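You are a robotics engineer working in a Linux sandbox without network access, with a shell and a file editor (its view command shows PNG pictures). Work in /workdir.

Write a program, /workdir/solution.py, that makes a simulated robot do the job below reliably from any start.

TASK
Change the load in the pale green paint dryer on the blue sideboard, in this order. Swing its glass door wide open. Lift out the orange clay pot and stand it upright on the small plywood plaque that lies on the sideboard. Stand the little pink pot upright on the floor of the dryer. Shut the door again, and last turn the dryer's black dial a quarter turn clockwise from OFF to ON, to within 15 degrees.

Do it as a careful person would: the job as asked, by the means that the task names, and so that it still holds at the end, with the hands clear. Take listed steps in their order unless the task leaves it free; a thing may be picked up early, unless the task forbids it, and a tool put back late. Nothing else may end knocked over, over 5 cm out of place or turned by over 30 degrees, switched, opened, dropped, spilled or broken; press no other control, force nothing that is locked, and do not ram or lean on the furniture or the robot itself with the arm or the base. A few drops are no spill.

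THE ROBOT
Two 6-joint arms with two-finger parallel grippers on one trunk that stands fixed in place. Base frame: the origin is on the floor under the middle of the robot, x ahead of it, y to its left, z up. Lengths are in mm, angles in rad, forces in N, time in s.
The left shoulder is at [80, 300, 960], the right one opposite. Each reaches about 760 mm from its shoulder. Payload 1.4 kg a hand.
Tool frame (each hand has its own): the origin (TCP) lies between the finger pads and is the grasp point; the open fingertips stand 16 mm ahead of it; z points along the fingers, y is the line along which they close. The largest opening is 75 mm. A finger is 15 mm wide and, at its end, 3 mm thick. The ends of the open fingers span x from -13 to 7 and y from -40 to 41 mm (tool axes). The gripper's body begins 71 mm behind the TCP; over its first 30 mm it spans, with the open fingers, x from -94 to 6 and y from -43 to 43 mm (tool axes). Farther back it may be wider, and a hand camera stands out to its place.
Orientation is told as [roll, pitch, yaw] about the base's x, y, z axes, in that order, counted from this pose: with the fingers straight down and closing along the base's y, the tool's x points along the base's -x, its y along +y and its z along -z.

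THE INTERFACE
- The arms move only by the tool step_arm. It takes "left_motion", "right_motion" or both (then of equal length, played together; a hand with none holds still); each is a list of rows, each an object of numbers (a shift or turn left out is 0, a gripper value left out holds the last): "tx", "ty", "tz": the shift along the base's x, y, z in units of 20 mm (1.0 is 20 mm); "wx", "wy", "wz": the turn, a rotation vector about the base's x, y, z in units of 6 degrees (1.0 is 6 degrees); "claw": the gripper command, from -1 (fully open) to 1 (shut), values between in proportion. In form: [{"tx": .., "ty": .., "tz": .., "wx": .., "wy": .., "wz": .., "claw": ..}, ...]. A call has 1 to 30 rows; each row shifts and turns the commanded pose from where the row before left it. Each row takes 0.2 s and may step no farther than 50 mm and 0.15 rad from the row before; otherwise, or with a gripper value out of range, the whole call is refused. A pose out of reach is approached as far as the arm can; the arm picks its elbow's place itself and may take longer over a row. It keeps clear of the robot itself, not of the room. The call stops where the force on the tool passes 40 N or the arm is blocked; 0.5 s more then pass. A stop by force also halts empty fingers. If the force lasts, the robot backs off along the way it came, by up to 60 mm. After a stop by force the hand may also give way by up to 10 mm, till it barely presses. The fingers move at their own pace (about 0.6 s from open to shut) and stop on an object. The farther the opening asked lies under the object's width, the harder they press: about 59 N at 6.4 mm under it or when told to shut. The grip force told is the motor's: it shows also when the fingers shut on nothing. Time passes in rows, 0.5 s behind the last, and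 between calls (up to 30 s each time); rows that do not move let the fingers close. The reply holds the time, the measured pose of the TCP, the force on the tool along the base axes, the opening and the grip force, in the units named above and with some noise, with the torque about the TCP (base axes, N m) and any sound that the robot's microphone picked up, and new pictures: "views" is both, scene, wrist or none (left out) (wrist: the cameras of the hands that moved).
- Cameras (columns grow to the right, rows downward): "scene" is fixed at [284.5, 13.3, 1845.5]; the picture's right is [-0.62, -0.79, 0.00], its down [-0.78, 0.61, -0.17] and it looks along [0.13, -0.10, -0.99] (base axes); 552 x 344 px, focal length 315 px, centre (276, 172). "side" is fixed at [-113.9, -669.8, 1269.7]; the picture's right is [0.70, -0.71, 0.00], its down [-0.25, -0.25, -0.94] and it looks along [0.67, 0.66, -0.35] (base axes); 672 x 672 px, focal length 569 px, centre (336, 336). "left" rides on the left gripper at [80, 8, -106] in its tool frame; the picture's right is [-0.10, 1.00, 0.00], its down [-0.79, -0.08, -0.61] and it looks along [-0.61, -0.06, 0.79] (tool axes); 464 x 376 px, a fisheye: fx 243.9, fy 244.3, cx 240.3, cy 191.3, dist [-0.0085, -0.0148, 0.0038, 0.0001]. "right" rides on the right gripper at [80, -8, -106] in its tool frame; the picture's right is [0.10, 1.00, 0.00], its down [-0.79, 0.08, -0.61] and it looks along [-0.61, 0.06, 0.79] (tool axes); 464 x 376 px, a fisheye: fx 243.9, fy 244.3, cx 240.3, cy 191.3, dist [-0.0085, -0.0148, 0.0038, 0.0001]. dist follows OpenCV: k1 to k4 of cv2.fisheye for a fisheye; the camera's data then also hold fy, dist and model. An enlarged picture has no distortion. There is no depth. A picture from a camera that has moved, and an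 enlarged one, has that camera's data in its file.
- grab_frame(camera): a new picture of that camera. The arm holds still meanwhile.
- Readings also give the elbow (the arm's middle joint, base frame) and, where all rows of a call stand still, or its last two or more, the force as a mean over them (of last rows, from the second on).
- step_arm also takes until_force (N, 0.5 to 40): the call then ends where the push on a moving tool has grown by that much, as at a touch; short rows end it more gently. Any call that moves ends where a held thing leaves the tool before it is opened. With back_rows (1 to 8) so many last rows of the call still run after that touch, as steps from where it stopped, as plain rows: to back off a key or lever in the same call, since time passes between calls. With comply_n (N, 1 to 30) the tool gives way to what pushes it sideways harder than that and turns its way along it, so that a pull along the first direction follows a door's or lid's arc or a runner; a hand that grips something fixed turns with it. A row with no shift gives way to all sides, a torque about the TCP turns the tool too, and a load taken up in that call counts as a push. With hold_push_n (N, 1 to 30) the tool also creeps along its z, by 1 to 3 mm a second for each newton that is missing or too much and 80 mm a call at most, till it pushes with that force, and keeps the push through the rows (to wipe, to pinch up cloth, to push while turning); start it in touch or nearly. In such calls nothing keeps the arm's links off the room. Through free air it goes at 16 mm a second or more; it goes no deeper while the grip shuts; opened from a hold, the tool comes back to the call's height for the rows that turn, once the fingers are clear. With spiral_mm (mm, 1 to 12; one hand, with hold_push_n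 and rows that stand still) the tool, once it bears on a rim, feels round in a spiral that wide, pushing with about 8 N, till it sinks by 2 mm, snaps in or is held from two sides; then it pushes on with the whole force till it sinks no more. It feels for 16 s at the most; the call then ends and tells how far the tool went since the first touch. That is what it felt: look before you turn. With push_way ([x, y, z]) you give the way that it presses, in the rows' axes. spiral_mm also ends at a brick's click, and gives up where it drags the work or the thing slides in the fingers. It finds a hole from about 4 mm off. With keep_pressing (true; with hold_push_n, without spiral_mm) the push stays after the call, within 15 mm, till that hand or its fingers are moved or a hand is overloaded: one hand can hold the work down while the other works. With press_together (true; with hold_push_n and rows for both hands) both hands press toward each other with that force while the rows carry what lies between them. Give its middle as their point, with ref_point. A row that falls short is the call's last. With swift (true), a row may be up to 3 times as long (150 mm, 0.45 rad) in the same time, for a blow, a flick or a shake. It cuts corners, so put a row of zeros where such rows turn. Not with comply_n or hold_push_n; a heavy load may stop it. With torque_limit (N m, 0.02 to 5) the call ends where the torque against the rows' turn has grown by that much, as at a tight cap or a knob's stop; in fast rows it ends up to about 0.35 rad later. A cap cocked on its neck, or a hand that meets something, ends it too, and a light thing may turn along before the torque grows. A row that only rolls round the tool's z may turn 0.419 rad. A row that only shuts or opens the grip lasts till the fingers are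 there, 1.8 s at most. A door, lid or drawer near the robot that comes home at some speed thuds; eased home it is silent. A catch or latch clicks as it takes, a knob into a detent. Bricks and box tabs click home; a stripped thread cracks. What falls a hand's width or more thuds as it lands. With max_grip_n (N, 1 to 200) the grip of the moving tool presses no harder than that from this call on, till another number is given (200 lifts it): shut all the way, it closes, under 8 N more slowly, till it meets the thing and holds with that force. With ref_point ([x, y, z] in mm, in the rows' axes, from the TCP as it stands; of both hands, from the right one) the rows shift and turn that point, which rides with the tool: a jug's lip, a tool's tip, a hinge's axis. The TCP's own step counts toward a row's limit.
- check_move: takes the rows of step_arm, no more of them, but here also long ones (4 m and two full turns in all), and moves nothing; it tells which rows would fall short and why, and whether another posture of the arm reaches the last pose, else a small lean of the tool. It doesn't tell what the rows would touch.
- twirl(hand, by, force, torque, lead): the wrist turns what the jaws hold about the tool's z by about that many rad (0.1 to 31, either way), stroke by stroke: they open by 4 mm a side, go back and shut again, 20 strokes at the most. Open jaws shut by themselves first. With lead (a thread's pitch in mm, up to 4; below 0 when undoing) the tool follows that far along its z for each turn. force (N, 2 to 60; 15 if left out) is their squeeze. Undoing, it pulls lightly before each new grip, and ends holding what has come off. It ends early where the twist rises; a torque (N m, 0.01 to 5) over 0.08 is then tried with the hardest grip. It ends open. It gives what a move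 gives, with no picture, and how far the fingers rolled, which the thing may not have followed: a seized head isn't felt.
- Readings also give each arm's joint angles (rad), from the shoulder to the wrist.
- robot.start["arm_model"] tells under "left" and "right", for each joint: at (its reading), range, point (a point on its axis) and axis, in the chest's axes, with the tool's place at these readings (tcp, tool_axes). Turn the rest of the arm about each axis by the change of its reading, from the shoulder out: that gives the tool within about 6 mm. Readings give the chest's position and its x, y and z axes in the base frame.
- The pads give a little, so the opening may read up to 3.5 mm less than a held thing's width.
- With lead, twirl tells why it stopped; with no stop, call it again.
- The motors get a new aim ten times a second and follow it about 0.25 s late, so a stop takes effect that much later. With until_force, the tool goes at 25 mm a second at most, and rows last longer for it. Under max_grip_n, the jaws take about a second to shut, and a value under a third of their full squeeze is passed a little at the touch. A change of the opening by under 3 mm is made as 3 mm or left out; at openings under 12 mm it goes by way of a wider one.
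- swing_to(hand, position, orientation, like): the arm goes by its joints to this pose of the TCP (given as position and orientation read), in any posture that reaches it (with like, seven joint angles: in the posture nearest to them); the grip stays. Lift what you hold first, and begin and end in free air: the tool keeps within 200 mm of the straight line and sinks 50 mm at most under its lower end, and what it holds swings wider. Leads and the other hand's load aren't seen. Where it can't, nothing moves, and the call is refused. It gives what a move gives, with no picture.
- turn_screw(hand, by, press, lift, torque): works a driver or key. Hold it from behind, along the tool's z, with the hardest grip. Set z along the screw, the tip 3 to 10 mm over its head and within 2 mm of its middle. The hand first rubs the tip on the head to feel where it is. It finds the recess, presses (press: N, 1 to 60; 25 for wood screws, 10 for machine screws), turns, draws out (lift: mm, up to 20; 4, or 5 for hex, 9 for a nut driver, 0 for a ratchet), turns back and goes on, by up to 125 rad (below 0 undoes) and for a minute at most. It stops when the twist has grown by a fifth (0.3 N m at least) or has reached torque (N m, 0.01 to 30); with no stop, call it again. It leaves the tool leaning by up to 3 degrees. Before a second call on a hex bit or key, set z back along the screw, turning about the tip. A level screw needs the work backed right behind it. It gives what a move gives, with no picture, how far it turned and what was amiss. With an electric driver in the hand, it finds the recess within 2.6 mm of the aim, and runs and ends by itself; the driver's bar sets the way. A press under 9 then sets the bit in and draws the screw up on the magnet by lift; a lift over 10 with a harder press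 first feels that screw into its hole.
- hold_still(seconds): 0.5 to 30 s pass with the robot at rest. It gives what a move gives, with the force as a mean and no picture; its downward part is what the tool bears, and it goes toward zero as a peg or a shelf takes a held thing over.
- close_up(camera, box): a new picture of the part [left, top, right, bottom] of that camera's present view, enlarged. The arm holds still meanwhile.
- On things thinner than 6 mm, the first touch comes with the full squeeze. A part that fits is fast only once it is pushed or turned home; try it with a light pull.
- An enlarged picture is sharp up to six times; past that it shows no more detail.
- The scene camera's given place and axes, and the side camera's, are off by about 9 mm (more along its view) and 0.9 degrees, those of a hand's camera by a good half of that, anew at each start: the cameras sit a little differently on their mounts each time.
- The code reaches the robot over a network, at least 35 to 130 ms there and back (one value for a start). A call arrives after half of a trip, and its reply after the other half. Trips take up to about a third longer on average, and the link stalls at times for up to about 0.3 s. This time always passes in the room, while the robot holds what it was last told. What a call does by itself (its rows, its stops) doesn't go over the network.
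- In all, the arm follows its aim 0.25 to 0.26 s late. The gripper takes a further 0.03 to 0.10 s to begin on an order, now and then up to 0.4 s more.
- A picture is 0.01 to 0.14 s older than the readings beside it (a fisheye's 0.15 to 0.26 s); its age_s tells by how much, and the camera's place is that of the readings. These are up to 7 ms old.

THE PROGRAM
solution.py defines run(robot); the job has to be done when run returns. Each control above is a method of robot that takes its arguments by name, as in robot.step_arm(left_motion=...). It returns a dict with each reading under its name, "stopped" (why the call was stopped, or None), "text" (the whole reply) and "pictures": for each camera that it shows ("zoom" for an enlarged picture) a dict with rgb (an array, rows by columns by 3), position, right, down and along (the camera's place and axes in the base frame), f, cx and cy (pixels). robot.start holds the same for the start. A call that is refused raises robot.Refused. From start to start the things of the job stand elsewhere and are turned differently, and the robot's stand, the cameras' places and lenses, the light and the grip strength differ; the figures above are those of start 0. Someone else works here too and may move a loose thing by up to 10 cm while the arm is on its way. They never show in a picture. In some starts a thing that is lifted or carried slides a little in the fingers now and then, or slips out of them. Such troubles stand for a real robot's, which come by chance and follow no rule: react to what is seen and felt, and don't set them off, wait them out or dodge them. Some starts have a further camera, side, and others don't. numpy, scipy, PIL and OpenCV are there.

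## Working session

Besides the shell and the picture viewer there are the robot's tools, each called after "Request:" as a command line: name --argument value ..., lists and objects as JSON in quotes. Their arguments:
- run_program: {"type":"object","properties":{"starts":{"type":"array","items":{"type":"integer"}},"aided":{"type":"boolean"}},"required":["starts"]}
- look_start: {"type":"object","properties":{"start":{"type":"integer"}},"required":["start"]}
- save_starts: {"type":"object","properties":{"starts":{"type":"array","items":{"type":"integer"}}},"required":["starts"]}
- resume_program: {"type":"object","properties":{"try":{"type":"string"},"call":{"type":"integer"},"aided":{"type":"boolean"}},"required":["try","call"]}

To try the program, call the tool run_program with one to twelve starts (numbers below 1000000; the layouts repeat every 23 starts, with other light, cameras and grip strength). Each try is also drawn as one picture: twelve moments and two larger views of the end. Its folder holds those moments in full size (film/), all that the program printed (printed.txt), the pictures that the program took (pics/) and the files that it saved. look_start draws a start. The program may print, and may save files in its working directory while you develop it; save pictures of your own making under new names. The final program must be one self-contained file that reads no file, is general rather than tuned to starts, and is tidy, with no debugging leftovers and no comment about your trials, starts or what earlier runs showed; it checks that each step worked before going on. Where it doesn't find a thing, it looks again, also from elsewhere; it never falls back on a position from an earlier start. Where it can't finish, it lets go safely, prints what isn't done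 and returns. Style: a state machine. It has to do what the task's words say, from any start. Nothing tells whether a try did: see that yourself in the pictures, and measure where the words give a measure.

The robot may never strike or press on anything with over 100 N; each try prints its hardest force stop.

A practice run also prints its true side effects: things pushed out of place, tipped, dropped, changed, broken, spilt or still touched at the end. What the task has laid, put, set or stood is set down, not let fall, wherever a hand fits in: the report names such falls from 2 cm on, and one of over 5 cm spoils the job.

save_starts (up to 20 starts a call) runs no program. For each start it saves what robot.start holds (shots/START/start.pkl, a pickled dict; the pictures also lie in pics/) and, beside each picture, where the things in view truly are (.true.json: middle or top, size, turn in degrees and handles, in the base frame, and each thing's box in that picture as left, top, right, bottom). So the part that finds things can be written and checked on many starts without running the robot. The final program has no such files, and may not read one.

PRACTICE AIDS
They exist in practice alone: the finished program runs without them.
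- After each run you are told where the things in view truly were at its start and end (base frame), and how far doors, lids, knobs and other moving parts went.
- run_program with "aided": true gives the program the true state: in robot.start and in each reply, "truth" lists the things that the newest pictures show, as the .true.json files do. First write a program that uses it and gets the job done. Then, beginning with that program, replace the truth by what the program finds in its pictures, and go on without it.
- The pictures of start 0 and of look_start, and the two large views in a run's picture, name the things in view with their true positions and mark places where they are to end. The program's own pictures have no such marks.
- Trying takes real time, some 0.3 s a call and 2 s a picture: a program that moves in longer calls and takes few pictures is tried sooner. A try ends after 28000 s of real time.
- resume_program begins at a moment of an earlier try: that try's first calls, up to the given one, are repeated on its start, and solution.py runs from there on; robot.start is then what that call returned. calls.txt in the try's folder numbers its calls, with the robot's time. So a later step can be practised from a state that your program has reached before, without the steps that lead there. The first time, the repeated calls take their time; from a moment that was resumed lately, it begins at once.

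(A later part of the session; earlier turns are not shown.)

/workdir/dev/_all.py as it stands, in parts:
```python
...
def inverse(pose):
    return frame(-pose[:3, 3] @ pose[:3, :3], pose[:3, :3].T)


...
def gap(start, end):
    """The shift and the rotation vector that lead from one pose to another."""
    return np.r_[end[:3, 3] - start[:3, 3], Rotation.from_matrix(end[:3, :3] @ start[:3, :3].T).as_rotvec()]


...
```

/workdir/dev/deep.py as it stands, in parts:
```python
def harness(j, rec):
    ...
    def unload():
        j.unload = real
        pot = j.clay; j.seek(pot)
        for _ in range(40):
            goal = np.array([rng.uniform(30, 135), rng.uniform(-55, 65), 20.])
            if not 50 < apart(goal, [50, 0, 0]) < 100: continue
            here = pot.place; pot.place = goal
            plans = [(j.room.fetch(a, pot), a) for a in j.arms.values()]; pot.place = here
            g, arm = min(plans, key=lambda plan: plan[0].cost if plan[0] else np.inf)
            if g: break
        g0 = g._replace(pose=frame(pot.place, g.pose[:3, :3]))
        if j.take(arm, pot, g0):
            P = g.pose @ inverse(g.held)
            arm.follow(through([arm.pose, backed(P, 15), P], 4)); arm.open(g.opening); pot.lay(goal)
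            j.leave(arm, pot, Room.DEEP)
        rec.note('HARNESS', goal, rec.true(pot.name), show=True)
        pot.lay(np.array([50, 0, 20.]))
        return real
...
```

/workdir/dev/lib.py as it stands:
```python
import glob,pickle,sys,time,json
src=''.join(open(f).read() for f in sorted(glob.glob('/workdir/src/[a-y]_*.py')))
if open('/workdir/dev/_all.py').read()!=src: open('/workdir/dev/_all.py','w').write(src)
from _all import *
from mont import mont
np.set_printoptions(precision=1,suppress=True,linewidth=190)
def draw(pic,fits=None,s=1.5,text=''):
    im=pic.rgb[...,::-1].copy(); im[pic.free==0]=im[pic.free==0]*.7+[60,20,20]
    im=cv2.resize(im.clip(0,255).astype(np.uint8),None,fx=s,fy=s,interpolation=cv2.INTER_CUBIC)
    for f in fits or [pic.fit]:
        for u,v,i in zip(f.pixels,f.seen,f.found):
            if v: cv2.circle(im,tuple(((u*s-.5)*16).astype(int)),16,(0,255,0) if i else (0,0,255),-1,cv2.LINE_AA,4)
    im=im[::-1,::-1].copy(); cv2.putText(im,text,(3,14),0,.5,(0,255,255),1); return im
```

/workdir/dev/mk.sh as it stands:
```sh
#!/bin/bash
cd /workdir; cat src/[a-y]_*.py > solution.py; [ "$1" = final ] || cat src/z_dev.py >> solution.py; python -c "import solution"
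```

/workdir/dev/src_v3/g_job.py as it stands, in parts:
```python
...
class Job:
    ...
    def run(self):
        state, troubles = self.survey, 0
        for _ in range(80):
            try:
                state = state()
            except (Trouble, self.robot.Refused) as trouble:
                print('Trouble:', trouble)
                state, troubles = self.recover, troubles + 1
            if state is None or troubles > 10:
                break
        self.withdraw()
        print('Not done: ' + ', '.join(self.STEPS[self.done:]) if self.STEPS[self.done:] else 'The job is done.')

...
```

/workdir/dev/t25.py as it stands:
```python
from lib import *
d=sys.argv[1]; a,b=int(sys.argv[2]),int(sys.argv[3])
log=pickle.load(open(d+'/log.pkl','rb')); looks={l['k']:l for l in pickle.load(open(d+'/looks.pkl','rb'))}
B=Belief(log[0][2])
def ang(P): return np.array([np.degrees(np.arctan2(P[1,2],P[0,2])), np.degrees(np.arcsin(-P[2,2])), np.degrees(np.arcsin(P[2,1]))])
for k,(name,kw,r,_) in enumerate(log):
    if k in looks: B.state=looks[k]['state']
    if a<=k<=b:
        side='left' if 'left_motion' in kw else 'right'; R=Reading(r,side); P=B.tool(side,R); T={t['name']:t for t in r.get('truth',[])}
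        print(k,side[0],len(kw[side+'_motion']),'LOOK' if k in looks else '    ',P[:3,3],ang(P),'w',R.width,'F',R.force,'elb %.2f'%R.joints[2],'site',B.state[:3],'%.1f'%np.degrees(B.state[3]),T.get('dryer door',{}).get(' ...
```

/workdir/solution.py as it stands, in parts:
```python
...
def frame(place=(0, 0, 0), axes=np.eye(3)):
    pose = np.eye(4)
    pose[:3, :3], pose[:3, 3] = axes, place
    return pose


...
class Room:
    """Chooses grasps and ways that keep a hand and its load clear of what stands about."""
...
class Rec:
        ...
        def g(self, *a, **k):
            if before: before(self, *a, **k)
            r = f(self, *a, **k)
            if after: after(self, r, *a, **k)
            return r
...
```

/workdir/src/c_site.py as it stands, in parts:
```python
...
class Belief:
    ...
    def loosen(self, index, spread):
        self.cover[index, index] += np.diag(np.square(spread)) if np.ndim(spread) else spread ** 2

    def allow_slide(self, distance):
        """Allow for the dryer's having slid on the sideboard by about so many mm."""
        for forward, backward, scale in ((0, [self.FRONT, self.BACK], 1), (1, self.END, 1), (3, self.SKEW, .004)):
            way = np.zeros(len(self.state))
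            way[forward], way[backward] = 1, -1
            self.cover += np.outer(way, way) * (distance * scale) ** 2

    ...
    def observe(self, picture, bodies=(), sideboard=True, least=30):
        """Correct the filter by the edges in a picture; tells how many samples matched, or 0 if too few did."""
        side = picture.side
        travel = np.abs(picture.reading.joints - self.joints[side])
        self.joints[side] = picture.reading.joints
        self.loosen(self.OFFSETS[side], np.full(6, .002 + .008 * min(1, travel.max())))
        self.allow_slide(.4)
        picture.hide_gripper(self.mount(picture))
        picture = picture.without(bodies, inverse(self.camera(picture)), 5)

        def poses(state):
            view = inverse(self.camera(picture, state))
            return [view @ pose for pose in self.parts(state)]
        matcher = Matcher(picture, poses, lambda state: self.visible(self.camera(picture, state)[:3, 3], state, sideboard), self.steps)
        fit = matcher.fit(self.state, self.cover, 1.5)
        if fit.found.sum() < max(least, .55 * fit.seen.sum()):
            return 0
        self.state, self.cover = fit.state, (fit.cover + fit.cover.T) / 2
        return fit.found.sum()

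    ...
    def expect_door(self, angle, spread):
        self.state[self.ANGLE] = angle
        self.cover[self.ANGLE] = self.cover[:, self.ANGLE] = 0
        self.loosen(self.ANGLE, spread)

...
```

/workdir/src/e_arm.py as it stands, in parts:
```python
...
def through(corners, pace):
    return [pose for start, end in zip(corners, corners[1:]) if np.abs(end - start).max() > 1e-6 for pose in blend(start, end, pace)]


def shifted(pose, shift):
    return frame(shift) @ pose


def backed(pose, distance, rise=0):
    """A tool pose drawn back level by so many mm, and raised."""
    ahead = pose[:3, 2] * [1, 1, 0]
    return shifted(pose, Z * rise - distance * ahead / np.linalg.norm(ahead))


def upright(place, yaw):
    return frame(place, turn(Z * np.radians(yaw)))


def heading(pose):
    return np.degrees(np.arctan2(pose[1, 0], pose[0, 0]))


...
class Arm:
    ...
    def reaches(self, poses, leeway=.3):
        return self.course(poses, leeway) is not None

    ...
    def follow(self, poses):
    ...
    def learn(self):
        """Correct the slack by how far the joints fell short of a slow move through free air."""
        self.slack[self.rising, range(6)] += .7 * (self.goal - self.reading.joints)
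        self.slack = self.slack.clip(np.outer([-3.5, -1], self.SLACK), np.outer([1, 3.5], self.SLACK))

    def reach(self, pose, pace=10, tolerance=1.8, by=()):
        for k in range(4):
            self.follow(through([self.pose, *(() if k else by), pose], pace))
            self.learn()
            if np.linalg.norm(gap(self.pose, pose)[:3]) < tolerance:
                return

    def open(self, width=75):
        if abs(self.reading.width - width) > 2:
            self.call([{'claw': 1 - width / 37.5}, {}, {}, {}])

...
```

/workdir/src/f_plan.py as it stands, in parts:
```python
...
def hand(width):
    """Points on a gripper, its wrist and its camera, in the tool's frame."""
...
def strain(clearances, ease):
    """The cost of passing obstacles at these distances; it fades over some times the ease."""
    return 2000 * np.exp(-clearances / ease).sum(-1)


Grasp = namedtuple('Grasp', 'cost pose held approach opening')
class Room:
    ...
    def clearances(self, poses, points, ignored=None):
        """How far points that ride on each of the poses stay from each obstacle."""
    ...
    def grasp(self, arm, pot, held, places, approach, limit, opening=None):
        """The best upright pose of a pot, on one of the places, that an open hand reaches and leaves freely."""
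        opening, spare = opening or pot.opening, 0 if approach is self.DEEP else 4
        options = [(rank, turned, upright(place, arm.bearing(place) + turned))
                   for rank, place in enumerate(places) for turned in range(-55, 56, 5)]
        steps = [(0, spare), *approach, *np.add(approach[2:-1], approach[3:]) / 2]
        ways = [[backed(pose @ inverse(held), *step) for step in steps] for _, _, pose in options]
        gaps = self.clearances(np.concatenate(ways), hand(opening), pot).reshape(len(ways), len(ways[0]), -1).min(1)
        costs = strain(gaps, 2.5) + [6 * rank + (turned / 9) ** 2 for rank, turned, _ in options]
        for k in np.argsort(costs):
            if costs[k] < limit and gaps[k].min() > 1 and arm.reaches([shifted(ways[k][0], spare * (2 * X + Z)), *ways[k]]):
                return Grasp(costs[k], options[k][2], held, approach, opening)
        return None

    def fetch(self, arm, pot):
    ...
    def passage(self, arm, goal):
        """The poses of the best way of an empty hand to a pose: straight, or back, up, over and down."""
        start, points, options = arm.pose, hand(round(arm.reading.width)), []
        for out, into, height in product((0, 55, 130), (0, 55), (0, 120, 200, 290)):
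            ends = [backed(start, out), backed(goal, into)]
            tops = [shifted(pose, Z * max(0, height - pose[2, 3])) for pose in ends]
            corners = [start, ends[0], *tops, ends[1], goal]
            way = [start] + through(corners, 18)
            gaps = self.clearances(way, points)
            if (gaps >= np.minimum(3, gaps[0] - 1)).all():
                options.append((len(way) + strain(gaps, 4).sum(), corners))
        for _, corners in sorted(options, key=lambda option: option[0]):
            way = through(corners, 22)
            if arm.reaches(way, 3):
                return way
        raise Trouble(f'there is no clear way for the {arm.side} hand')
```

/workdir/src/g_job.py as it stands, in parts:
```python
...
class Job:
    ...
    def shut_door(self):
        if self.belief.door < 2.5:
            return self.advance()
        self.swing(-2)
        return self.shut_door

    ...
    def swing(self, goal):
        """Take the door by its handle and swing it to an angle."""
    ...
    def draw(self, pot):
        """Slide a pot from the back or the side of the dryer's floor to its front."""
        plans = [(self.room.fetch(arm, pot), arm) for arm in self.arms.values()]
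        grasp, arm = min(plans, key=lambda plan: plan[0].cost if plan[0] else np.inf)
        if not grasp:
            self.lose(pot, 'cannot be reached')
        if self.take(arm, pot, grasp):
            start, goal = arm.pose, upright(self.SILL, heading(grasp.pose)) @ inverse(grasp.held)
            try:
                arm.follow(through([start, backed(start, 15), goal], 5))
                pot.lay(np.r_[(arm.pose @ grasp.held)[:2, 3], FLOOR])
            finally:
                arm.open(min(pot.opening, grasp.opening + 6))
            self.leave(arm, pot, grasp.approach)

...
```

```bash
cd /workdir/dev; cat ../runs/020_start8/printed.txt | head -20; python t25.py ../runs/020_start8 20 30; cat ../runs/020_start2/printed.txt | head -20; python t25.py ../runs/020_start2 34 56
```

```text
[24 60s] take left orange pot [49.3 -0.2 20.2] 611/y-25/p24/h36/r0/a0/s14
Trouble: there is no clear way for the left hand
[24 60s] take left orange pot [49.3 -0.2 20.2] 232/y-3/p27/h28/r0/a4/s0
[40 92s] take right orange pot [-58.1 -20.1   0.1] 13/y32/p37/h29/r0/a4/s0
Not done: stand the pink pot in the dryer, shut the door, turn the dial
calls 69 time 158.3
20 l 1 LOOK [-217.   234.6   98. ] [-45.1  18.3  -0.3] w 44.6 F [ 2.8  1.3 -1.9] elb 2.64 site [628.   78.5 802.3] 3.3 [634.0, 161.0, 900.0] [690.0, 50.0, 848.0] (np.int64(260), np.int64(307))
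21 l 30      [-121.5   10.1  110.2] [-12.1  32.9  -0.1] w 44.6 F [ 0.2 -0.7  3.4] elb 2.00 site [628.   78.5 802.3] 3.3 [634.0, 161.0, 900.0] [690.0, 50.0, 848.0] 
22 l 1      [-121.6   10.1  110.2] [-12.1  32.9  -0.1] w 44.6 F [ 0.9 -0.1  2.5] elb 2.00 site [628.   78.5 802.3] 3.3 [634.0, 161.0, 900.0] [690.0, 50.0, 848.0] 
23 l 4      [-121.9   10.1  109.1] [-12.1  33.1   0. ] w 74.9 F [-1.1  0.2  1.5] elb 2.00 site [628.   78.5 802.3] 3.3 [634.0, 161.0, 900.0] [690.0, 50.0, 848.0] 
24 l 1 LOOK [-121.9   13.1  108.8] [-11.9  33.   -0.1] w 74.9 F [-1.8  1.2  1. ] elb 2.00 site [628.8  78.6 802.4] 3.3 [634.0, 161.0, 900.0] [690.0, 50.0, 848.0] (np.int64(235), np.int64(275))
25 l 6      [-29.    3.9 104.9] [-2.7 26.9  0. ] w 74.9 F [-5.4  2.8  1. ] elb 1.64 site [628.8  78.6 802.4] 3.3 [634.0, 161.0, 900.0] [690.0, 50.0, 848.0] 
26 l 1 LOOK [-30.1   2.9 105.5] [-2.9 26.9  0.2] w 74.9 F [-4.8  2.8 -0.1] elb 1.64 site [629.1  78.6 802.4] 3.3 [634.0, 161.0, 900.0] [690.0, 50.0, 848.0] (np.int64(184), np.int64(212))
27 l 8      [ 3.   2.2 62.1] [-2.6 26.6 -0.1] w 74.9 F [-5.   2.5  0.8] elb 1.52 site [629.1  78.6 802.4] 3.3 [634.0, 161.0, 900.0] [690.0, 50.0, 848.0] 
28 l 1 LOOK [ 3.1  2.4 61.9] [-2.7 26.7 -0.1] w 74.9 F [-4.6  1.9  1.7] elb 1.52 site [628.9  79.1 802.7] 3.3 [634.0, 161.0, 900.0] [690.0, 50.0, 848.0] (np.int64(130), np.int64(159))
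29 l 7      [52.2 -0.4 48.9] [-2.9 26.8 -0.4] w 74.9 F [-6.8  3.7  0.5] elb 1.21 site [628.9  79.1 802.7] 3.3 [634.0, 161.0, 900.0] [690.0, 50.0, 848.0] 
30 l 5      [52.3 -0.3 48.9] [-3.1 26.8  0.1] w 63.7 F [-1.7  0.6  1.4] elb 1.21 site [628.9  79.1 802.7] 3.3 [634.0, 161.0, 900.0] [690.0, 51.0, 848.0] 
[24 57s] take left orange pot [51.1 -0.2 19.7] 4428/y18/p15/h52/r0/a0/s27
[37 86s] MOVED orange pot [50.  0. 20.] [112.  57.  20.] hand [-38.8   5.6  98.2]
[37 86s]    sight orange pot [122.4  59.7  20.2] true [112.  57.  20.] err [10.4  2.7  0.2]
[37 86s] HARNESS [123.9  57.5  20. ] [112.  57.  20.]
[37 86s] take left orange pot [50.  0. 20.] 247/y-3/p27/h28/r0/a4/s0
[40 94s] take left orange pot [110.9  56.6  20.5] 2587/y23/p17/h48/r0/a0/s23
[56 127s] MOVED orange pot [112.  57.  20.] [43. 13. -5.] hand [-116.7  -51.3   83. ]
Trouble: the orange pot does not stand where it left the hand
[67 148s]    sight orange pot [23.8  5.  19.9] true [43. 13. -5.] err [-19.2  -8.   24.9]
[67 148s] take left orange pot [23.8  5.  19.9] 28/y-4/p30/h28/r0/a4/s-0
Trouble: the orange pot is not where it stood
[79 176s]    sight orange pot [20.6  4.6 19.8] true [43. 13. -5.] err [-22.4  -8.4  24.8]
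[79 176s] take left orange pot [20.6  4.6 19.8] 27/y-4/p30/h28/r0/a4/s-0
Trouble: the orange pot is not where it stood
[93 209s]    sight orange pot [22.5  4.8 19.8] true [43. 13. -5.] err [-20.5  -8.2  24.8]
[93 209s] take left orange pot [22.5  4.8 19.8] 28/y-4/p30/h28/r0/a4/s-0
Trouble: the orange pot is not where it stood
[107 242s]    sight orange pot [23.7  5.1 19.8] true [43. 13. -5.] err [-19.3  -7.9  24.8]
[107 242s] take left orange pot [23.7  5.1 19.8] 29/y-4/p30/h28/r0/a4/s-0
Trouble: the orange pot is not where it stood
34 l 25      [90.6 47.1 69.7] [18.8 16.6  1.8] w 58.1 F [-15.8   2.4   4.1] elb 1.11 site [626.3 103.8 799.2] 0.7 [634.0, 211.0, 900.0] [754.0, 155.0, 848.0] 
35 l 4      [97.1 50.2 70.9] [18.9 15.6  0.9] w 67.3 F [-4.3 -0.1  1.6] elb 1.09 site [626.3 103.8 799.2] 0.7 [634.0, 211.0, 900.0] [754.0, 156.0, 848.0] 
36 l 19      [-39.3   3.6  98.6] [19.  15.9  1. ] w 67.3 F [ 4.7 -2.3 -1.5] elb 1.75 site [626.3 103.8 799.2] 0.7 [634.0, 211.0, 900.0] [752.0, 157.0, 848.0] 
37 l 1 LOOK [-38.8   5.6  98.2] [19.2 15.9  1. ] w 67.3 F [ 3.8 -2.6 -2.2] elb 1.75 site [626.3 103.9 799.2] 0.8 [634.0, 211.0, 900.0] [752.0, 157.0, 848.0] (np.int64(189), np.int64(217))
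38 l 6      [-27.2   5.1 102.5] [-3.  27.2 -0.1] w 67.3 F [ 0.2 -1.7 -2.4] elb 1.73 site [626.3 103.9 799.2] 0.8 [634.0, 211.0, 900.0] [752.0, 157.0, 848.0] 
39 l 4      [-27.2   4.8 102.5] [-3.2 27.2  0.1] w 75.1 F [ 2.4 -1.1 -1.2] elb 1.73 site [626.3 103.9 799.2] 0.8 [634.0, 211.0, 900.0] [752.0, 157.0, 848.0] 
40 l 1 LOOK [-28.6   1.5 101.9] [-3.4 27.3 -0.1] w 75.1 F [ 1.2 -1.4 -1.8] elb 1.73 site [626.2 104.2 799.1] 0.7 [634.0, 211.0, 900.0] [752.0, 157.0, 848.0] (np.int64(174), np.int64(202))
41 l 7      [-44.6  -7.   97.8] [22.6 17.3  0.5] w 75.1 F [-3.7  2.5  0.9] elb 1.66 site [626.2 104.2 799.1] 0.7 [634.0, 211.0, 900.0] [752.0, 157.0, 848.0] 
42 l 4      [-43.9  -7.4  97.3] [22.9 17.3  0.4] w 69.0 F [-1.2  1.4  1.1] elb 1.66 site [626.2 104.2 799.1] 0.7 [634.0, 211.0, 900.0] [752.0, 157.0, 848.0] 
43 l 1 LOOK [-42.6  -4.1  98.8] [23.2 17.2  0.4] w 69.0 F [-0.4  1.2  0.6] elb 1.66 site [626.1 104.2 799.1] 0.8 [634.0, 211.0, 900.0] [752.0, 157.0, 848.0] (np.int64(183), np.int64(217))
44 l 12      [43.1 27.3 70.9] [23.  17.2 -0.3] w 69.0 F [-6.5  1.5  1.3] elb 1.33 site [626.1 104.2 799.1] 0.8 [634.0, 211.0, 900.0] [752.0, 157.0, 848.0] 
45 l 1 LOOK [42.2 24.9 71. ] [22.8 17.2 -0.5] w 69.0 F [-5.2  2.1  1. ] elb 1.33 site [626.2 104.3 799. ] 0.8 [634.0, 211.0, 900.0] [752.0, 157.0, 848.0] (np.int64(88), np.int64(137))
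46 l 5      [68.4 39.4 66.8] [23.  17.   0.1] w 69.0 F [-8.   2.2  1.7] elb 1.19 site [626.2 104.3 799. ] 0.8 [634.0, 211.0, 900.0] [752.0, 157.0, 848.0] 
47 l 1 LOOK [68.4 39.4 66.9] [23.  17.   0.1] w 69.0 F [-6.6  2.8  0.4] elb 1.19 site [626.2 104.3 799. ] 0.8 [634.0, 211.0, 900.0] [752.0, 157.0, 848.0] (np.int64(40), np.int64(86))
48 l 4      [91.9 46.9 68.9] [22.3 16.7 -0.5] w 69.0 F [-11.5   3.7   0.8] elb 1.04 site [626.2 104.3 799. ] 0.8 [635.0, 211.0, 900.0] [753.0, 157.0, 848.0] 
49 l 2      [93.6 47.2 69.6] [22.5 16.8  0.1] w 69.0 F [-10.1   3.1   1.1] elb 1.03 site [626.2 104.3 799. ] 0.8 [637.0, 211.0, 900.0] [755.0, 156.0, 848.0] 
50 l 2      [93.7 47.2 68.8] [22.6 16.9 -0.3] w 69.0 F [-11.1   4.2   2.7] elb 1.02 site [626.2 104.3 799. ] 0.8 [637.0, 211.0, 900.0] [755.0, 156.0, 848.0] 
51 l 2      [94.  47.2 69.3] [22.5 16.8 -0.4] w 69.0 F [-6.3  1.9  1.5] elb 1.02 site [626.2 104.3 799. ] 0.8 [637.0, 211.0, 900.0] [755.0, 156.0, 848.0] 
52 l 5      [94.1 47.6 69.6] [22.5 16.7 -0.5] w 59.2 F [ 0.1 -1.1  1.9] elb 1.02 site [626.2 104.3 799. ] 0.8 [637.0, 211.0, 900.0] [757.0, 157.0, 848.0] 
53 l 20      [18.6 -0.2 60.7] [22.8 17.7  0.7] w 57.5 F [ 6.3 -2.9 -2.8] elb 1.37 site [626.2 104.3 799. ] 0.8 [637.0, 211.0, 900.0] [698.0, 119.0, 853.0] 
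54 l 4      [18.5 -0.2 60.8] [22.8 17.8  0.8] w 75.1 F [ 4.2 -1.5 -1.6] elb 1.37 site [626.2 104.3 799. ] 0.8 [637.0, 211.0, 900.0] [683.0, 113.0, 846.0] 
55 l 19      [-115.9  -52.5   84.5] [23.  18.5  1.9] w 75.1 F [ 2.5 -0.1 -2.1] elb 1.74 site [626.2 104.3 799. ] 0.8 [637.0, 211.0, 900.0] [683.0, 113.0, 846.0] 
56 l 1 LOOK [-116.7  -51.3   83. ] [23.3 18.6  1.9] w 75.1 F [ 0.8 -0.7 -2.5] elb 1.74 site [627.3 104.7 799.2] 0.8 [637.0, 211.0, 900.0] [683.0, 113.0, 846.0] (np.int64(199), np.int64(282))
```

```bash
cd /workdir; cp -r src dev/src_v4; python - <<'E'
import re
def sub(f,a,b):
    s=open(f).read(); assert s.count(a)==1,(f,a,s.count(a)); open(f,'w').write(s.replace(a,b))
sub('src/e_arm.py','''    def reach(self, pose, pace=10, tolerance=1.8, by=()):
        for k in range(4):
            self.follow(through([self.pose, *(() if k else by), pose], pace))
            self.learn()
            if np.linalg.norm(gap(self.pose, pose)[:3]) < tolerance:
                return
''','''    def reach(self, pose, pace=10, tolerance=1.8, by=()):
        """Go to a pose and correct the miss; a miss that stays comes from a touch, and tells nothing of the slack."""
        slack = self.slack.copy()
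        for k in range(4):
            self.follow(through([self.pose, *(() if k else by), pose], pace))
            self.learn()
            if np.linalg.norm(gap(self.pose, pose)[:3]) < tolerance:
                return
        self.slack = slack
''')
sub('src/f_plan.py','''        steps = [(0, spare), *approach, *np.add(approach[2:-1], approach[3:]) / 2]
        ways = [[backed(pose @ inverse(held), *step) for step in steps] for _, _, pose in options]
        gaps = self.clearances(np.concatenate(ways), hand(opening), pot).reshape(len(ways), len(ways[0]), -1).min(1)
        costs = strain(gaps, 2.5) + [6 * rank + (turned / 9) ** 2 for rank, turned, _ in options]
        for k in np.argsort(costs):
            if costs[k] < limit and gaps[k].min() > 1 and arm.reaches([shifted(ways[k][0], spare * (2 * X + Z)), *ways[k]]):
                return Grasp(costs[k], options[k][2], held, approach, opening)
        return None
''','''        ways = [[backed(pose @ inverse(held), *step) for step in ((0, spare), *approach)] for _, _, pose in options]
        gaps = self.clearances(np.concatenate(ways), hand(opening), pot).reshape(len(ways), len(ways[0]), -1).min(1)
        extras, best = np.array([6 * rank + (turned / 9) ** 2 for rank, turned, _ in options]), None
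        for bound, k in sorted(zip(strain(gaps, 2.5) + extras, range(len(ways)))):
            if bound < limit and arm.reaches([shifted(ways[k][0], spare * (2 * X + Z)), *ways[k]]):
                least = self.clearances(through(ways[k], 8), hand(opening), pot).min(0).clip(None, gaps[k])
                cost = strain(least, 2.5) + extras[k]
                if cost < limit and least.min() > 1:
                    best, limit = Grasp(cost, options[k][2], held, approach, opening), cost
        return best
''')
sub('src/f_plan.py','''        for out, into, height in product((0, 55, 130), (0, 55), (0, 120, 200, 290)):
            ends = [backed(start, out), backed(goal, into)]
''','''        exits = start, backed(start, 55), backed(start, 130), shifted(start, -90 * X)
        for *ends, height in product(exits, (goal, backed(goal, 55)), (0, 120, 200, 290)):
''')
sub('src/f_plan.py','''            if (gaps >= np.minimum(3, gaps[0] - 1)).all():''','''            if (gaps >= np.minimum(3, gaps[[0, -1]].min(0) - 1)).all():''')
sub('src/g_job.py','''            start, goal = arm.pose, upright(self.SILL, heading(grasp.pose)) @ inverse(grasp.held)
            try:
                arm.follow(through([start, backed(start, 15), goal], 5))
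''','''            start, goal = (upright(place + 1.5 * Z, heading(grasp.pose)) @ inverse(grasp.held) for place in (pot.place, self.SILL))
            try:
                for pose in through([start, backed(start, 12), goal], 20):
                    arm.reach(pose, 5, 2.5)
''')
sub('src/g_job.py','''"""Slide a pot from the back or the side of the dryer's floor to its front."""''','''"""Slide a pot from the back or the side of the dryer's floor to its front, never bearing down on it."""''')
E
cat dev/t16.py; cd dev; time python t16.py 2>&1 | tail -30
```

```text
from lib import *
import os
def setup(s):
    S=pickle.load(open(f'../shots/{s}/start.pkl','rb')); T={}
    for f in glob.glob(f'../shots/{s}/pics/*.true.json'):
        for t in json.load(open(f))['things']: T[t['name']]=t
    class R: start=S; Refused=KeyError
    j=Job(R); O=np.array(T['dryer dial']['pivot'])+[0,130,-80]; j.belief.state[:3]=O; j.belief.state[4]=-104; j.belief.state[8]=105
    j.clay.place=np.array([50,0,20.]); j.pink.place=np.r_[(T['painted mini pot']['centre']-O)[:2],0]; j.plaque.place=np.r_[(T['spare plaque']['centre']-O)[:2],6]
    return j,O
def show(p): return '-' if not p else f'{p.cost:.0f}/y{heading(p.pose):.0f}/p{np.degrees(np.arcsin(-p.held[2,2])):.0f}/h{inverse(p.held)[2,3]:.0f}/r{np.degrees(np.arcsin(p.held[1,2])):.0f}/a{p.approach[1][1]}'
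if __name__=='__main__':
  for s in (0,1,2,5,11,12,20):
    j,O=setup(s); t=time.time(); r=j.room; L,R=j.left,j.right; Q=[j.plaque.place]
    out=[show(r.transfer(R,j.clay,Q,400)),show(r.transfer(L,j.clay,Q,400)),show(r.transfer(L,j.clay,j.STAGE,400))]
    j.clay.place=np.array(j.STAGE[0],float); out+=[show(r.transfer(R,j.clay,Q,400)),'|']; j.clay.place=j.plaque.place; P=j.pink.place
    out+=[show(r.transfer(R,j.pink,j.INSIDE,400)),show(r.transfer(L,j.pink,j.INSIDE,400)),show(r.transfer(R,j.pink,j.STAGE,400))]
    j.pink.place=np.array(j.STAGE[0],float); out+=[show(r.transfer(L,j.pink,j.INSIDE,400))]
    print(s,O[:2],P[:2],Q[0][:2],*out,f'{time.time()-t:.0f}s',flush=True)
0 [640.   0.] [ -32. -244.] [ -56. -412.] 250/y5/p27/h28/r0/a4 - 250/y-5/p27/h28/r0/a4 15/y28/p37/h29/r0/a4 | 169/y6/p30/h24/r0/a4 - 71/y6/p37/h25/r0/a4 168/y-31/p30/h24/r0/a4 5s
1 [590. 100.] [  -7. -275.] [ -41. -464.] 371/y10/p24/h35/r0/a4 - 247/y-4/p27/h28/r0/a4 17/y34/p37/h29/r0/a4 | 189/y13/p30/h24/r0/a4 257/y-22/p27/h30/r0/a4 71/y13/p37/h25/r0/a4 166/y-25/p30/h24/r0/a4 7s
2 [640. 100.] [  75. -242.] [ -48. -502.] - - 247/y-3/p27/h28/r0/a4 16/y31/p37/h29/r0/a4 | - - 111/y19/p37/h25/r0/a4 165/y-23/p30/h24/r0/a4 5s
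5 [640.  50.] [  91. -231.] [ -32. -379.] - - 249/y-2/p27/h28/r0/a4 16/y27/p37/h29/r0/a4 | - - 157/y15/p37/h32/r7/a16 166/y-27/p30/h24/r0/a4 5s
11 [590. 100.] [  25. -217.] [ -63. -333.] 371/y10/p24/h35/r0/a4 248/y-4/p27/h28/r0/a4 247/y-4/p27/h28/r0/a4 17/y34/p37/h29/r0/a4 | - - 216/y73/p42/h33/r-7/a16 166/y-25/p30/h24/r0/a4 5s
12 [590.  50.] [ -64. -198.] [ -28. -425.] 255/y1/p27/h28/r0/a4 - 250/y-3/p27/h28/r0/a4 16/y30/p37/h29/r0/a4 | 173/y18/p30/h24/r0/a4 173/y-34/p30/h24/r0/a4 71/y18/p37/h25/r0/a4 168/y-30/p30/h24/r0/a4 5s
20 [640. 100.] [ -72. -130.] [ -54. -294.] - 294/y-3/p24/h35/r0/a4 247/y-3/p27/h28/r0/a4 19/y21/p37/h29/r0/a4 | - 165/y-28/p30/h24/r0/a4 71/y23/p37/h25/r0/a4 165/y-23/p30/h24/r0/a4 8s
real	0m41.482s
user	0m39.345s
sys	0m2.323s
```

```bash
cd /workdir; python - <<'E'
s=open('dev/deep.py').read()
s=s.replace("            if g: break\n","""            if not g: continue
            P0 = frame(pot.place, g.pose[:3, :3]) @ inverse(g.held)
            if -inverse(g.held)[0, 3] > 17 and j.room.clearances(through([backed(P0, *st) for st in Room.DEEP], 8), hand(g.opening), pot).min() > 1.5: break
""").replace("range(40)","range(80)")
s=s.replace("arm.follow(through([arm.pose, backed(P, 15), P], 4));", "[arm.reach(shifted(q, Z), 4, 3) for q in through([arm.pose, backed(P, 15), P], 25)];")
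open('dev/deep.py','w').write(s)
E
dev/mk.sh; cat dev/deep.py >> solution.py; python -c "import solution"
```

```text
(no output)
```

Request:
run_program --starts '[2,5,8,9,13,0]' --aided true

```text
start 2: the program ran to its end; ended at 218 s after 110 calls; force stops 0; side effects: none; picture: runs/021_start2/film.png
truly, at the start (base frame, mm): dryer door middle [632.0, 104.0, 906.0], turned to 0.0 degrees (shut 0.0, open 110.0); spare clay pot middle [690.0, 100.0, 848.0], turned 90.0 degrees; spare plaque middle [592.0, -402.0, 803.0], turned 117.0 degrees; painted mini pot middle [715.0, -142.0, 820.0], turned -127.0 degrees; paint dryer top [710.0, 105.0, 820.0], turned 90.0 degrees; dryer dial middle [631.0, -30.0, 880.0], turned to 0.0 degrees (shut 0.0, open 90.0); lamp tray middle [727.0, -330.0, 821.0], slid to 0.0 (shut 0.0, open 115.0); lamp start key middle [730.0, -380.0, 902.0], slid to -0.0 (shut 0.0, open 3.0); UV resin lamp middle [760.0, -330.0, 850.0], turned -90.0 degrees; kitchen scale tare button middle [584.0, -675.0, 819.0], slid to -0.0 (shut 0.0, open 2.0); top sideboard drawer middle [698.0, -450.0, 628.0], slid to 0.0 (shut 0.0, open 348.0); kitchen scale middle [670.0, -620.0, 809.0], turned -90.0 degrees
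truly, at the end (base frame, mm): dryer door middle [530.0, 240.0, 906.0], turned to 104.6 degrees (shut 0.0, open 110.0); spare clay pot middle [590.0, -406.0, 834.0], turned 21.0 degrees; spare plaque middle [592.0, -402.0, 803.0], turned 117.0 degrees; painted mini pot middle [715.0, -142.0, 820.0], turned -127.0 degrees; paint dryer top [710.0, 105.0, 820.0], turned 90.0 degrees; dryer dial middle [631.0, -30.0, 880.0], turned to 0.0 degrees (shut 0.0, open 90.0)
truly, parts that move: dryer door turns from 0 (shut) to 110 (open) degrees: 0 at the start, 0 to 104.6 on the way, 104.6 at the end; dryer dial turns from 0 (shut) to 90 (open) degrees: 0 at the start, 0 to 0 on the way, 0 at the end; lamp tray slides from 0 (shut) to 115 (open) mm: 0 at the start, 0 to 0 on the way, 0 at the end; lamp start key slides from 0 (shut) to 3 (open) mm: -0 at the start, -0 to -0 on the way, -0 at the end; kitchen scale tare button slides from 0 (shut) to 2 (open) mm: -0 at the start, -0 to -0 on the way, -0 at the end; top sideboard drawer slides from 0 (shut) to 348 (open) mm: 0 at the start, 0 to 0 on the way, 0 at the end; dryer fan turns from 0 (shut) to 360 (open) degrees: 0 at the start, 0 to 0 on the way, -0 at the end; left sideboard door turns from 0 (shut) to 108 (open) degrees: 0 at the start, 0 to 0 on the way, 0 at the end
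[24 57s] take left orange pot [52.6 -0.3 19.1] 1290/y-9/p20/h43/r0/a0/s19
[39 86s] MOVED orange pot [50.  0. 20.] [105. -26.  20.] hand [-51.5   0.9  94.2]
[39 86s] HARNESS [108.8 -27.3  20. ] [105. -26.  20.]
[39 86s] take left orange pot [50.  0. 20.] 247/y-3/p27/h28/r0/a4/s0
[42 91s] take left orange pot [106.6 -25.4  19.9] 1210/y-4/p20/h43/r0/a0/s14
[60 123s] MOVED orange pot [105. -26.  20.] [37.  3. 20.] hand [-121.6   18.8   90.4]
[60 123s] take left orange pot [39.2  3.4 19.9] 77/y2/p30/h28/r0/a4/s-0
[81 155s] take right orange pot [-54.8 -18.7  -0.2] 14/y31/p37/h29/r0/a4/s0
Not done: stand the pink pot in the dryer, shut the door, turn the dial
calls 111 time 218.3

start 5: the program ran to its end; ended at 185 s after 88 calls; force stops 0; side effects: none; picture: runs/021_start5/film.png
truly, at the start (base frame, mm): dryer door middle [632.0, 54.0, 906.0], turned to 0.0 degrees (shut 0.0, open 110.0); spare clay pot middle [690.0, 50.0, 848.0], turned 90.0 degrees; spare plaque middle [608.0, -329.0, 803.0], turned 101.0 degrees; painted mini pot middle [731.0, -181.0, 820.0], turned -154.0 degrees; paint dryer top [710.0, 55.0, 820.0], turned 90.0 degrees; dryer dial middle [631.0, -80.0, 880.0], turned to 0.0 degrees (shut 0.0, open 90.0)
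truly, at the end (base frame, mm): dryer door middle [531.0, 191.0, 906.0], turned to 105.3 degrees (shut 0.0, open 110.0); spare clay pot middle [610.0, -331.0, 834.0], turned 71.0 degrees; spare plaque middle [608.0, -329.0, 803.0], turned 101.0 degrees; painted mini pot middle [731.0, -181.0, 820.0], turned -154.0 degrees; paint dryer top [710.0, 55.0, 820.0], turned 90.0 degrees; dryer dial middle [631.0, -80.0, 880.0], turned to 0.0 degrees (shut 0.0, open 90.0)
truly, parts that move: dryer door turns from 0 (shut) to 110 (open) degrees: 0 at the start, 0 to 105.3 on the way, 105.3 at the end; dryer dial turns from 0 (shut) to 90 (open) degrees: 0 at the start, 0 to 0 on the way, 0 at the end; lamp start key slides from 0 (shut) to 3 (open) mm: -0 at the start, -0 to -0 on the way, -0 at the end; lamp tray slides from 0 (shut) to 115 (open) mm: 0 at the start, 0 to 0 on the way, 0 at the end; dryer fan turns from 0 (shut) to 360 (open) degrees: 0 at the start, 0 to 0 on the way, 0 at the end; left sideboard door turns from 0 (shut) to 108 (open) degrees: 0 at the start, 0 to 0 on the way, 0 at the end; top sideboard drawer slides from 0 (shut) to 348 (open) mm: 0 at the start, 0 to 0 on the way, 0 at the end; kitchen scale tare button slides from 0 (shut) to 2 (open) mm: -0 at the start, -0 to -0 on the way, -0 at the end
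[24 58s] take left orange pot [52.9 -0.  18.9] 1264/y-18/p20/h43/r0/a0/s19
[39 88s] MOVED orange pot [50.  0. 20.] [103. -32.  20.] hand [-51.4  15.4  91. ]
[39 88s] HARNESS [104.7 -33.2  20. ] [103. -32.  20.]
[39 88s] take left orange pot [50.  0. 20.] 249/y-2/p27/h28/r0/a4/s0
[42 94s] take left orange pot [102.6 -32.8  20.4] 1244/y-13/p20/h43/r0/a0/s14
[61 128s] MOVED orange pot [103. -32.  20.] [38.  4. 20.] hand [-115.9   40.5   97. ]
[61 128s] take right orange pot [39.2  4.6 19.5] 269/y15/p27/h36/r0/a4/s-0
[77 161s] SLID orange pot [ 1.   0.2 10.4  0.  -5.7  0. ] err [5.1 1.2 5.8]
Not done: stand the pink pot in the dryer, shut the door, turn the dial
calls 89 time 185.0

start 8: the program ran to its end; ended at 162 s after 71 calls; force stops 0; side effects: none; picture: runs/021_start8/film.png
truly, at the start (base frame, mm): dryer door middle [632.0, 54.0, 906.0], turned to 0.0 degrees (shut 0.0, open 110.0); spare clay pot middle [690.0, 50.0, 848.0], turned 90.0 degrees; spare plaque middle [573.0, -440.0, 803.0], turned 9.0 degrees; painted mini pot middle [677.0, -195.0, 820.0], turned 173.0 degrees; dryer dial middle [631.0, -80.0, 880.0], turned to 0.0 degrees (shut 0.0, open 90.0)
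truly, at the end (base frame, mm): dryer door middle [530.0, 189.0, 906.0], turned to 104.0 degrees (shut 0.0, open 110.0); spare clay pot middle [573.0, -442.0, 834.0], turned 27.0 degrees; spare plaque middle [573.0, -440.0, 803.0], turned 9.0 degrees; painted mini pot middle [677.0, -195.0, 820.0], turned 173.0 degrees; paint dryer top [710.0, 55.0, 820.0], turned 90.0 degrees; dryer dial middle [631.0, -80.0, 880.0], turned to 0.0 degrees (shut 0.0, open 90.0)
truly, parts that move: dryer door turns from 0 (shut) to 110 (open) degrees: 0 at the start, 0 to 104 on the way, 104 at the end; dryer dial turns from 0 (shut) to 90 (open) degrees: 0 at the start, 0 to 0 on the way, 0 at the end; lamp start key slides from 0 (shut) to 3 (open) mm: -0 at the start, -0 to -0 on the way, -0 at the end; lamp tray slides from 0 (shut) to 115 (open) mm: 0 at the start, 0 to 0 on the way, 0 at the end; dryer fan turns from 0 (shut) to 360 (open) degrees: 0 at the start, 0 to 0 on the way, 0 at the end; left sideboard door turns from 0 (shut) to 108 (open) degrees: 0 at the start, 0 to 0 on the way, 0 at the end; top sideboard drawer slides from 0 (shut) to 348 (open) mm: 0 at the start, 0 to 0 on the way, 0 at the end; kitchen scale tare button slides from 0 (shut) to 2 (open) mm: -0 at the start, -0 to -0 on the way, -0 at the end
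[24 59s] take left orange pot [48.6  0.2 20.4] 2468/y7/p17/h48/r0/a0/s23
[29 71s] HARNESS [122.2  32.1  20. ] [50.  0. 20.]
[29 71s] take left orange pot [50.  0. 20.] 249/y-3/p27/h28/r0/a4/s0
[40 89s] SLID orange pot [ 0.2  1.9 11.4  0.  -8.9  0. ] err [ 4.3 -0.4  5.3]
[46 101s] take right orange pot [-54.5 -19.7  -0.1] 14/y26/p37/h29/r0/a4/s0
[60 138s] SLID orange pot [11.7  0.3  5.4 -0.  -0.9 -0. ] err [-2.9 -0.2  3.5]
Not done: stand the pink pot in the dryer, shut the door, turn the dial
calls 72 time 162.2

start 9: the program ran to its end; ended at 214 s after 96 calls; force stops 0; side effects: none; picture: runs/021_start9/film.png
truly, at the start (base frame, mm): dryer door middle [582.0, 104.0, 906.0], turned to 0.0 degrees (shut 0.0, open 110.0); spare clay pot middle [640.0, 100.0, 848.0], turned 90.0 degrees; spare plaque middle [526.0, -357.0, 803.0], turned -160.0 degrees; painted mini pot middle [523.0, -161.0, 820.0], turned 79.0 degrees; dryer dial middle [581.0, -30.0, 880.0], turned to 0.0 degrees (shut 0.0, open 90.0)
truly, at the end (base frame, mm): dryer door middle [485.0, 241.0, 906.0], turned to 103.2 degrees (shut 0.0, open 110.0); spare clay pot middle [523.0, -353.0, 834.0], turned 63.0 degrees; spare plaque middle [526.0, -357.0, 803.0], turned -159.0 degrees; painted mini pot middle [523.0, -161.0, 820.0], turned 79.0 degrees; paint dryer top [663.0, 106.0, 820.0], turned 89.0 degrees; dryer dial middle [582.0, -28.0, 880.0], turned to 0.0 degrees (shut 0.0, open 90.0); lamp start key middle [680.0, -380.0, 902.0], slid to -0.0 (shut 0.0, open 3.0); lamp tray middle [677.0, -330.0, 821.0], slid to 0.0 (shut 0.0, open 115.0); UV resin lamp middle [710.0, -330.0, 850.0], turned -90.0 degrees
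truly, parts that move: dryer door turns from 0 (shut) to 110 (open) degrees: 0 at the start, 0 to 103.9 on the way, 103.2 at the end; dryer dial turns from 0 (shut) to 90 (open) degrees: 0 at the start, 0 to 0 on the way, 0 at the end; lamp start key slides from 0 (shut) to 3 (open) mm: -0 at the start, -0 to -0 on the way, -0 at the end; lamp tray slides from 0 (shut) to 115 (open) mm: 0 at the start, 0 to 0 on the way, 0 at the end; dryer fan turns from 0 (shut) to 360 (open) degrees: 0 at the start, 0 to 0.1 on the way, 0.1 at the end; left sideboard door turns from 0 (shut) to 108 (open) degrees: 0 at the start, 0 to 0 on the way, 0 at the end; top sideboard drawer slides from 0 (shut) to 348 (open) mm: 0 at the start, 0 to 0 on the way, 0 at the end; dial turns from 0 (shut) to 355 (open) degrees: 0 at the start, 0 to 0 on the way, 0 at the end
[24 57s] take left orange pot [49.8  0.4 19.7] 4022/y6/p15/h52/r0/a0/s27
[43 94s] MOVED orange pot [50.  0. 20.] [113.  35.  20.] hand [-40.7  19.  100.6]
[43 94s]    sight orange pot [129.2  36.5  20. ] true [113.  35.  20.] err [16.2  1.5 -0. ]
[43 94s] HARNESS [130.3  37.3  20. ] [113.  35.  20.]
[43 94s] take right orange pot [50.  0. 20.] 279/y10/p27/h28/r0/a4/s0
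[46 107s] take left orange pot [109.9  34.4  20. ] 1258/y11/p20/h43/r0/a0/s19
[68 153s] MOVED orange pot [113.  35.  20.] [42.  7. 20.] hand [-118.9  -28.9  101.2]
[68 153s] take right orange pot [40.4  6.1 19.6] 204/y16/p30/h28/r0/a4/s-0
Not done: stand the pink pot in the dryer, shut the door, turn the dial
calls 97 time 214.1

start 13: the program ran to its end; ended at 223 s after 102 calls; force stops 0; side effects: none; picture: runs/021_start13/film.png
truly, at the start (base frame, mm): dryer door middle [632.0, 54.0, 906.0], turned to 0.0 degrees (shut 0.0, open 110.0); spare clay pot middle [690.0, 50.0, 848.0], turned 90.0 degrees; spare plaque middle [596.0, -474.0, 803.0], turned -34.0 degrees; painted mini pot middle [633.0, -193.0, 820.0], turned -122.0 degrees; paint dryer top [710.0, 55.0, 820.0], turned 90.0 degrees; dryer dial middle [631.0, -80.0, 880.0], turned to 0.0 degrees (shut 0.0, open 90.0)
truly, at the end (base frame, mm): dryer door middle [530.0, 189.0, 906.0], turned to 103.9 degrees (shut 0.0, open 110.0); spare clay pot middle [589.0, -469.0, 834.0], turned 26.0 degrees; spare plaque middle [596.0, -474.0, 803.0], turned -34.0 degrees; painted mini pot middle [633.0, -193.0, 820.0], turned -122.0 degrees; paint dryer top [710.0, 55.0, 820.0], turned 90.0 degrees; dryer dial middle [631.0, -80.0, 880.0], turned to 0.0 degrees (shut 0.0, open 90.0)
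truly, parts that move: dryer door turns from 0 (shut) to 110 (open) degrees: 0 at the start, 0 to 103.9 on the way, 103.9 at the end; dryer dial turns from 0 (shut) to 90 (open) degrees: 0 at the start, 0 to 0 on the way, 0 at the end; lamp start key slides from 0 (shut) to 3 (open) mm: -0 at the start, -0 to -0 on the way, -0 at the end; lamp tray slides from 0 (shut) to 115 (open) mm: 0 at the start, 0 to 0 on the way, 0 at the end; dryer fan turns from 0 (shut) to 360 (open) degrees: 0 at the start, 0 to 0 on the way, 0 at the end; left sideboard door turns from 0 (shut) to 108 (open) degrees: 0 at the start, 0 to 0 on the way, 0 at the end; top sideboard drawer slides from 0 (shut) to 348 (open) mm: 0 at the start, 0 to 0 on the way, 0 at the end; kitchen scale tare button slides from 0 (shut) to 2 (open) mm: -0 at the start, -0 to -0 on the way, -0 at the end
[24 60s] take left orange pot [50.9 -0.3 20.1] 1507/y1/p20/h43/r0/a0/s19
[39 92s] MOVED orange pot [50.  0. 20.] [111.  19.  20.] hand [-48.7  16.3  92.8]
[39 92s] HARNESS [113.1  20.5  20. ] [111.  19.  20.]
[39 92s] take left orange pot [50.  0. 20.] 249/y-2/p27/h28/r0/a4/s0
[42 98s] take left orange pot [114.4  18.6  19.5] 1765/y1/p17/h48/r0/a0/s14
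[59 130s] MOVED orange pot [111.  19.  20.] [41.  8. 20.] hand [-118.1    2.1   96.1]
[59 130s] take left orange pot [41.9  6.6 19.8] 108/y-2/p30/h28/r0/a4/s-0
[78 162s] take right orange pot [-53.6 -21.3   0. ] 13/y27/p37/h29/r0/a4/s0
Not done: stand the pink pot in the dryer, shut the door, turn the dial
calls 103 time 223.3

start 0: the program ran to its end; ended at 235 s after 109 calls; force stops 0; side effects: none; picture: runs/021_start0/film.png
truly, at the start (base frame, mm): dryer door middle [632.0, 4.0, 906.0], turned to 0.0 degrees (shut 0.0, open 110.0); spare clay pot middle [690.0, 0.0, 848.0], turned 90.0 degrees; spare plaque middle [584.0, -412.0, 803.0], turned -54.0 degrees; painted mini pot middle [608.0, -244.0, 820.0], turned 17.0 degrees; dryer dial middle [631.0, -130.0, 880.0], turned to 0.0 degrees (shut 0.0, open 90.0)
truly, at the end (base frame, mm): dryer door middle [534.0, 151.0, 906.0], turned to 110.0 degrees (shut 0.0, open 110.0); spare clay pot middle [583.0, -409.0, 834.0], turned 135.0 degrees; spare plaque middle [584.0, -412.0, 803.0], turned -54.0 degrees; painted mini pot middle [608.0, -244.0, 820.0], turned 17.0 degrees; paint dryer top [710.0, 6.0, 820.0], turned 90.0 degrees; dryer dial middle [631.0, -129.0, 880.0], turned to 0.0 degrees (shut 0.0, open 90.0)
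truly, parts that move: dryer door turns from 0 (shut) to 110 (open) degrees: 0 at the start, 0 to 110 on the way, 110 at the end; dryer dial turns from 0 (shut) to 90 (open) degrees: 0 at the start, 0 to 0 on the way, 0 at the end; lamp start key slides from 0 (shut) to 3 (open) mm: -0 at the start, -0 to -0 on the way, -0 at the end; lamp tray slides from 0 (shut) to 115 (open) mm: 0 at the start, 0 to 0 on the way, 0 at the end; dryer fan turns from 0 (shut) to 360 (open) degrees: 0 at the start, 0 to 0 on the way, 0 at the end; left sideboard door turns from 0 (shut) to 108 (open) degrees: 0 at the start, 0 to 0 on the way, 0 at the end; top sideboard drawer slides from 0 (shut) to 348 (open) mm: 0 at the start, 0 to 0 on the way, 0 at the end; kitchen scale tare button slides from 0 (shut) to 2 (open) mm: -0 at the start, -0 to -0 on the way, -0 at the end
[25 60s] take left orange pot [50.8  0.  19.4] 2600/y9/p17/h48/r0/a0/s23
[44 95s] MOVED orange pot [50.  0. 20.] [113.  45.  20.] hand [-43.7  21.1 100. ]
[44 95s] HARNESS [119.5  43.   20. ] [113.  45.  20.]
[44 95s] take right orange pot [50.  0. 20.] 246/y6/p27/h28/r0/a4/s0
[47 108s] take left orange pot [114.   44.4  20.1] 2168/y9/p20/h43/r0/a0/s23
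[54 129s] MOVED orange pot [113.  45.  20.] [ 82. -47.  20.] hand [36.4 30.3 62.4]
[54 129s] take left orange pot [ 84.6 -50.8  19.8] 1496/y-28/p20/h43/r0/a0/s19
[81 172s] MOVED orange pot [ 82. -47.  20.] [41.  2. 20.] hand [-108.    67.2  107.4]
[81 172s] take right orange pot [39.7  2.4 19.7] 79/y1/p30/h28/r0/a4/s-0
Not done: stand the pink pot in the dryer, shut the door, turn the dial
calls 110 time 234.8
```

```bash
cd /workdir; python - <<'E'
def sub(f,a,b):
    s=open(f).read(); assert s.count(a)==1,(f,a,s.count(a)); open(f,'w').write(s.replace(a,b))
sub('src/g_job.py','''        self.swing(-2)
''','''        self.belief.expect_door(self.belief.door, 4)
        self.swing(-2)
''')
sub('src/c_site.py','''        self.allow_slide(.4)
''','''        self.loosen(self.ANGLE, .3 * (self.door > 5))
        self.allow_slide(.4)
''')
E
dev/mk.sh
```

```text
(no output)
```

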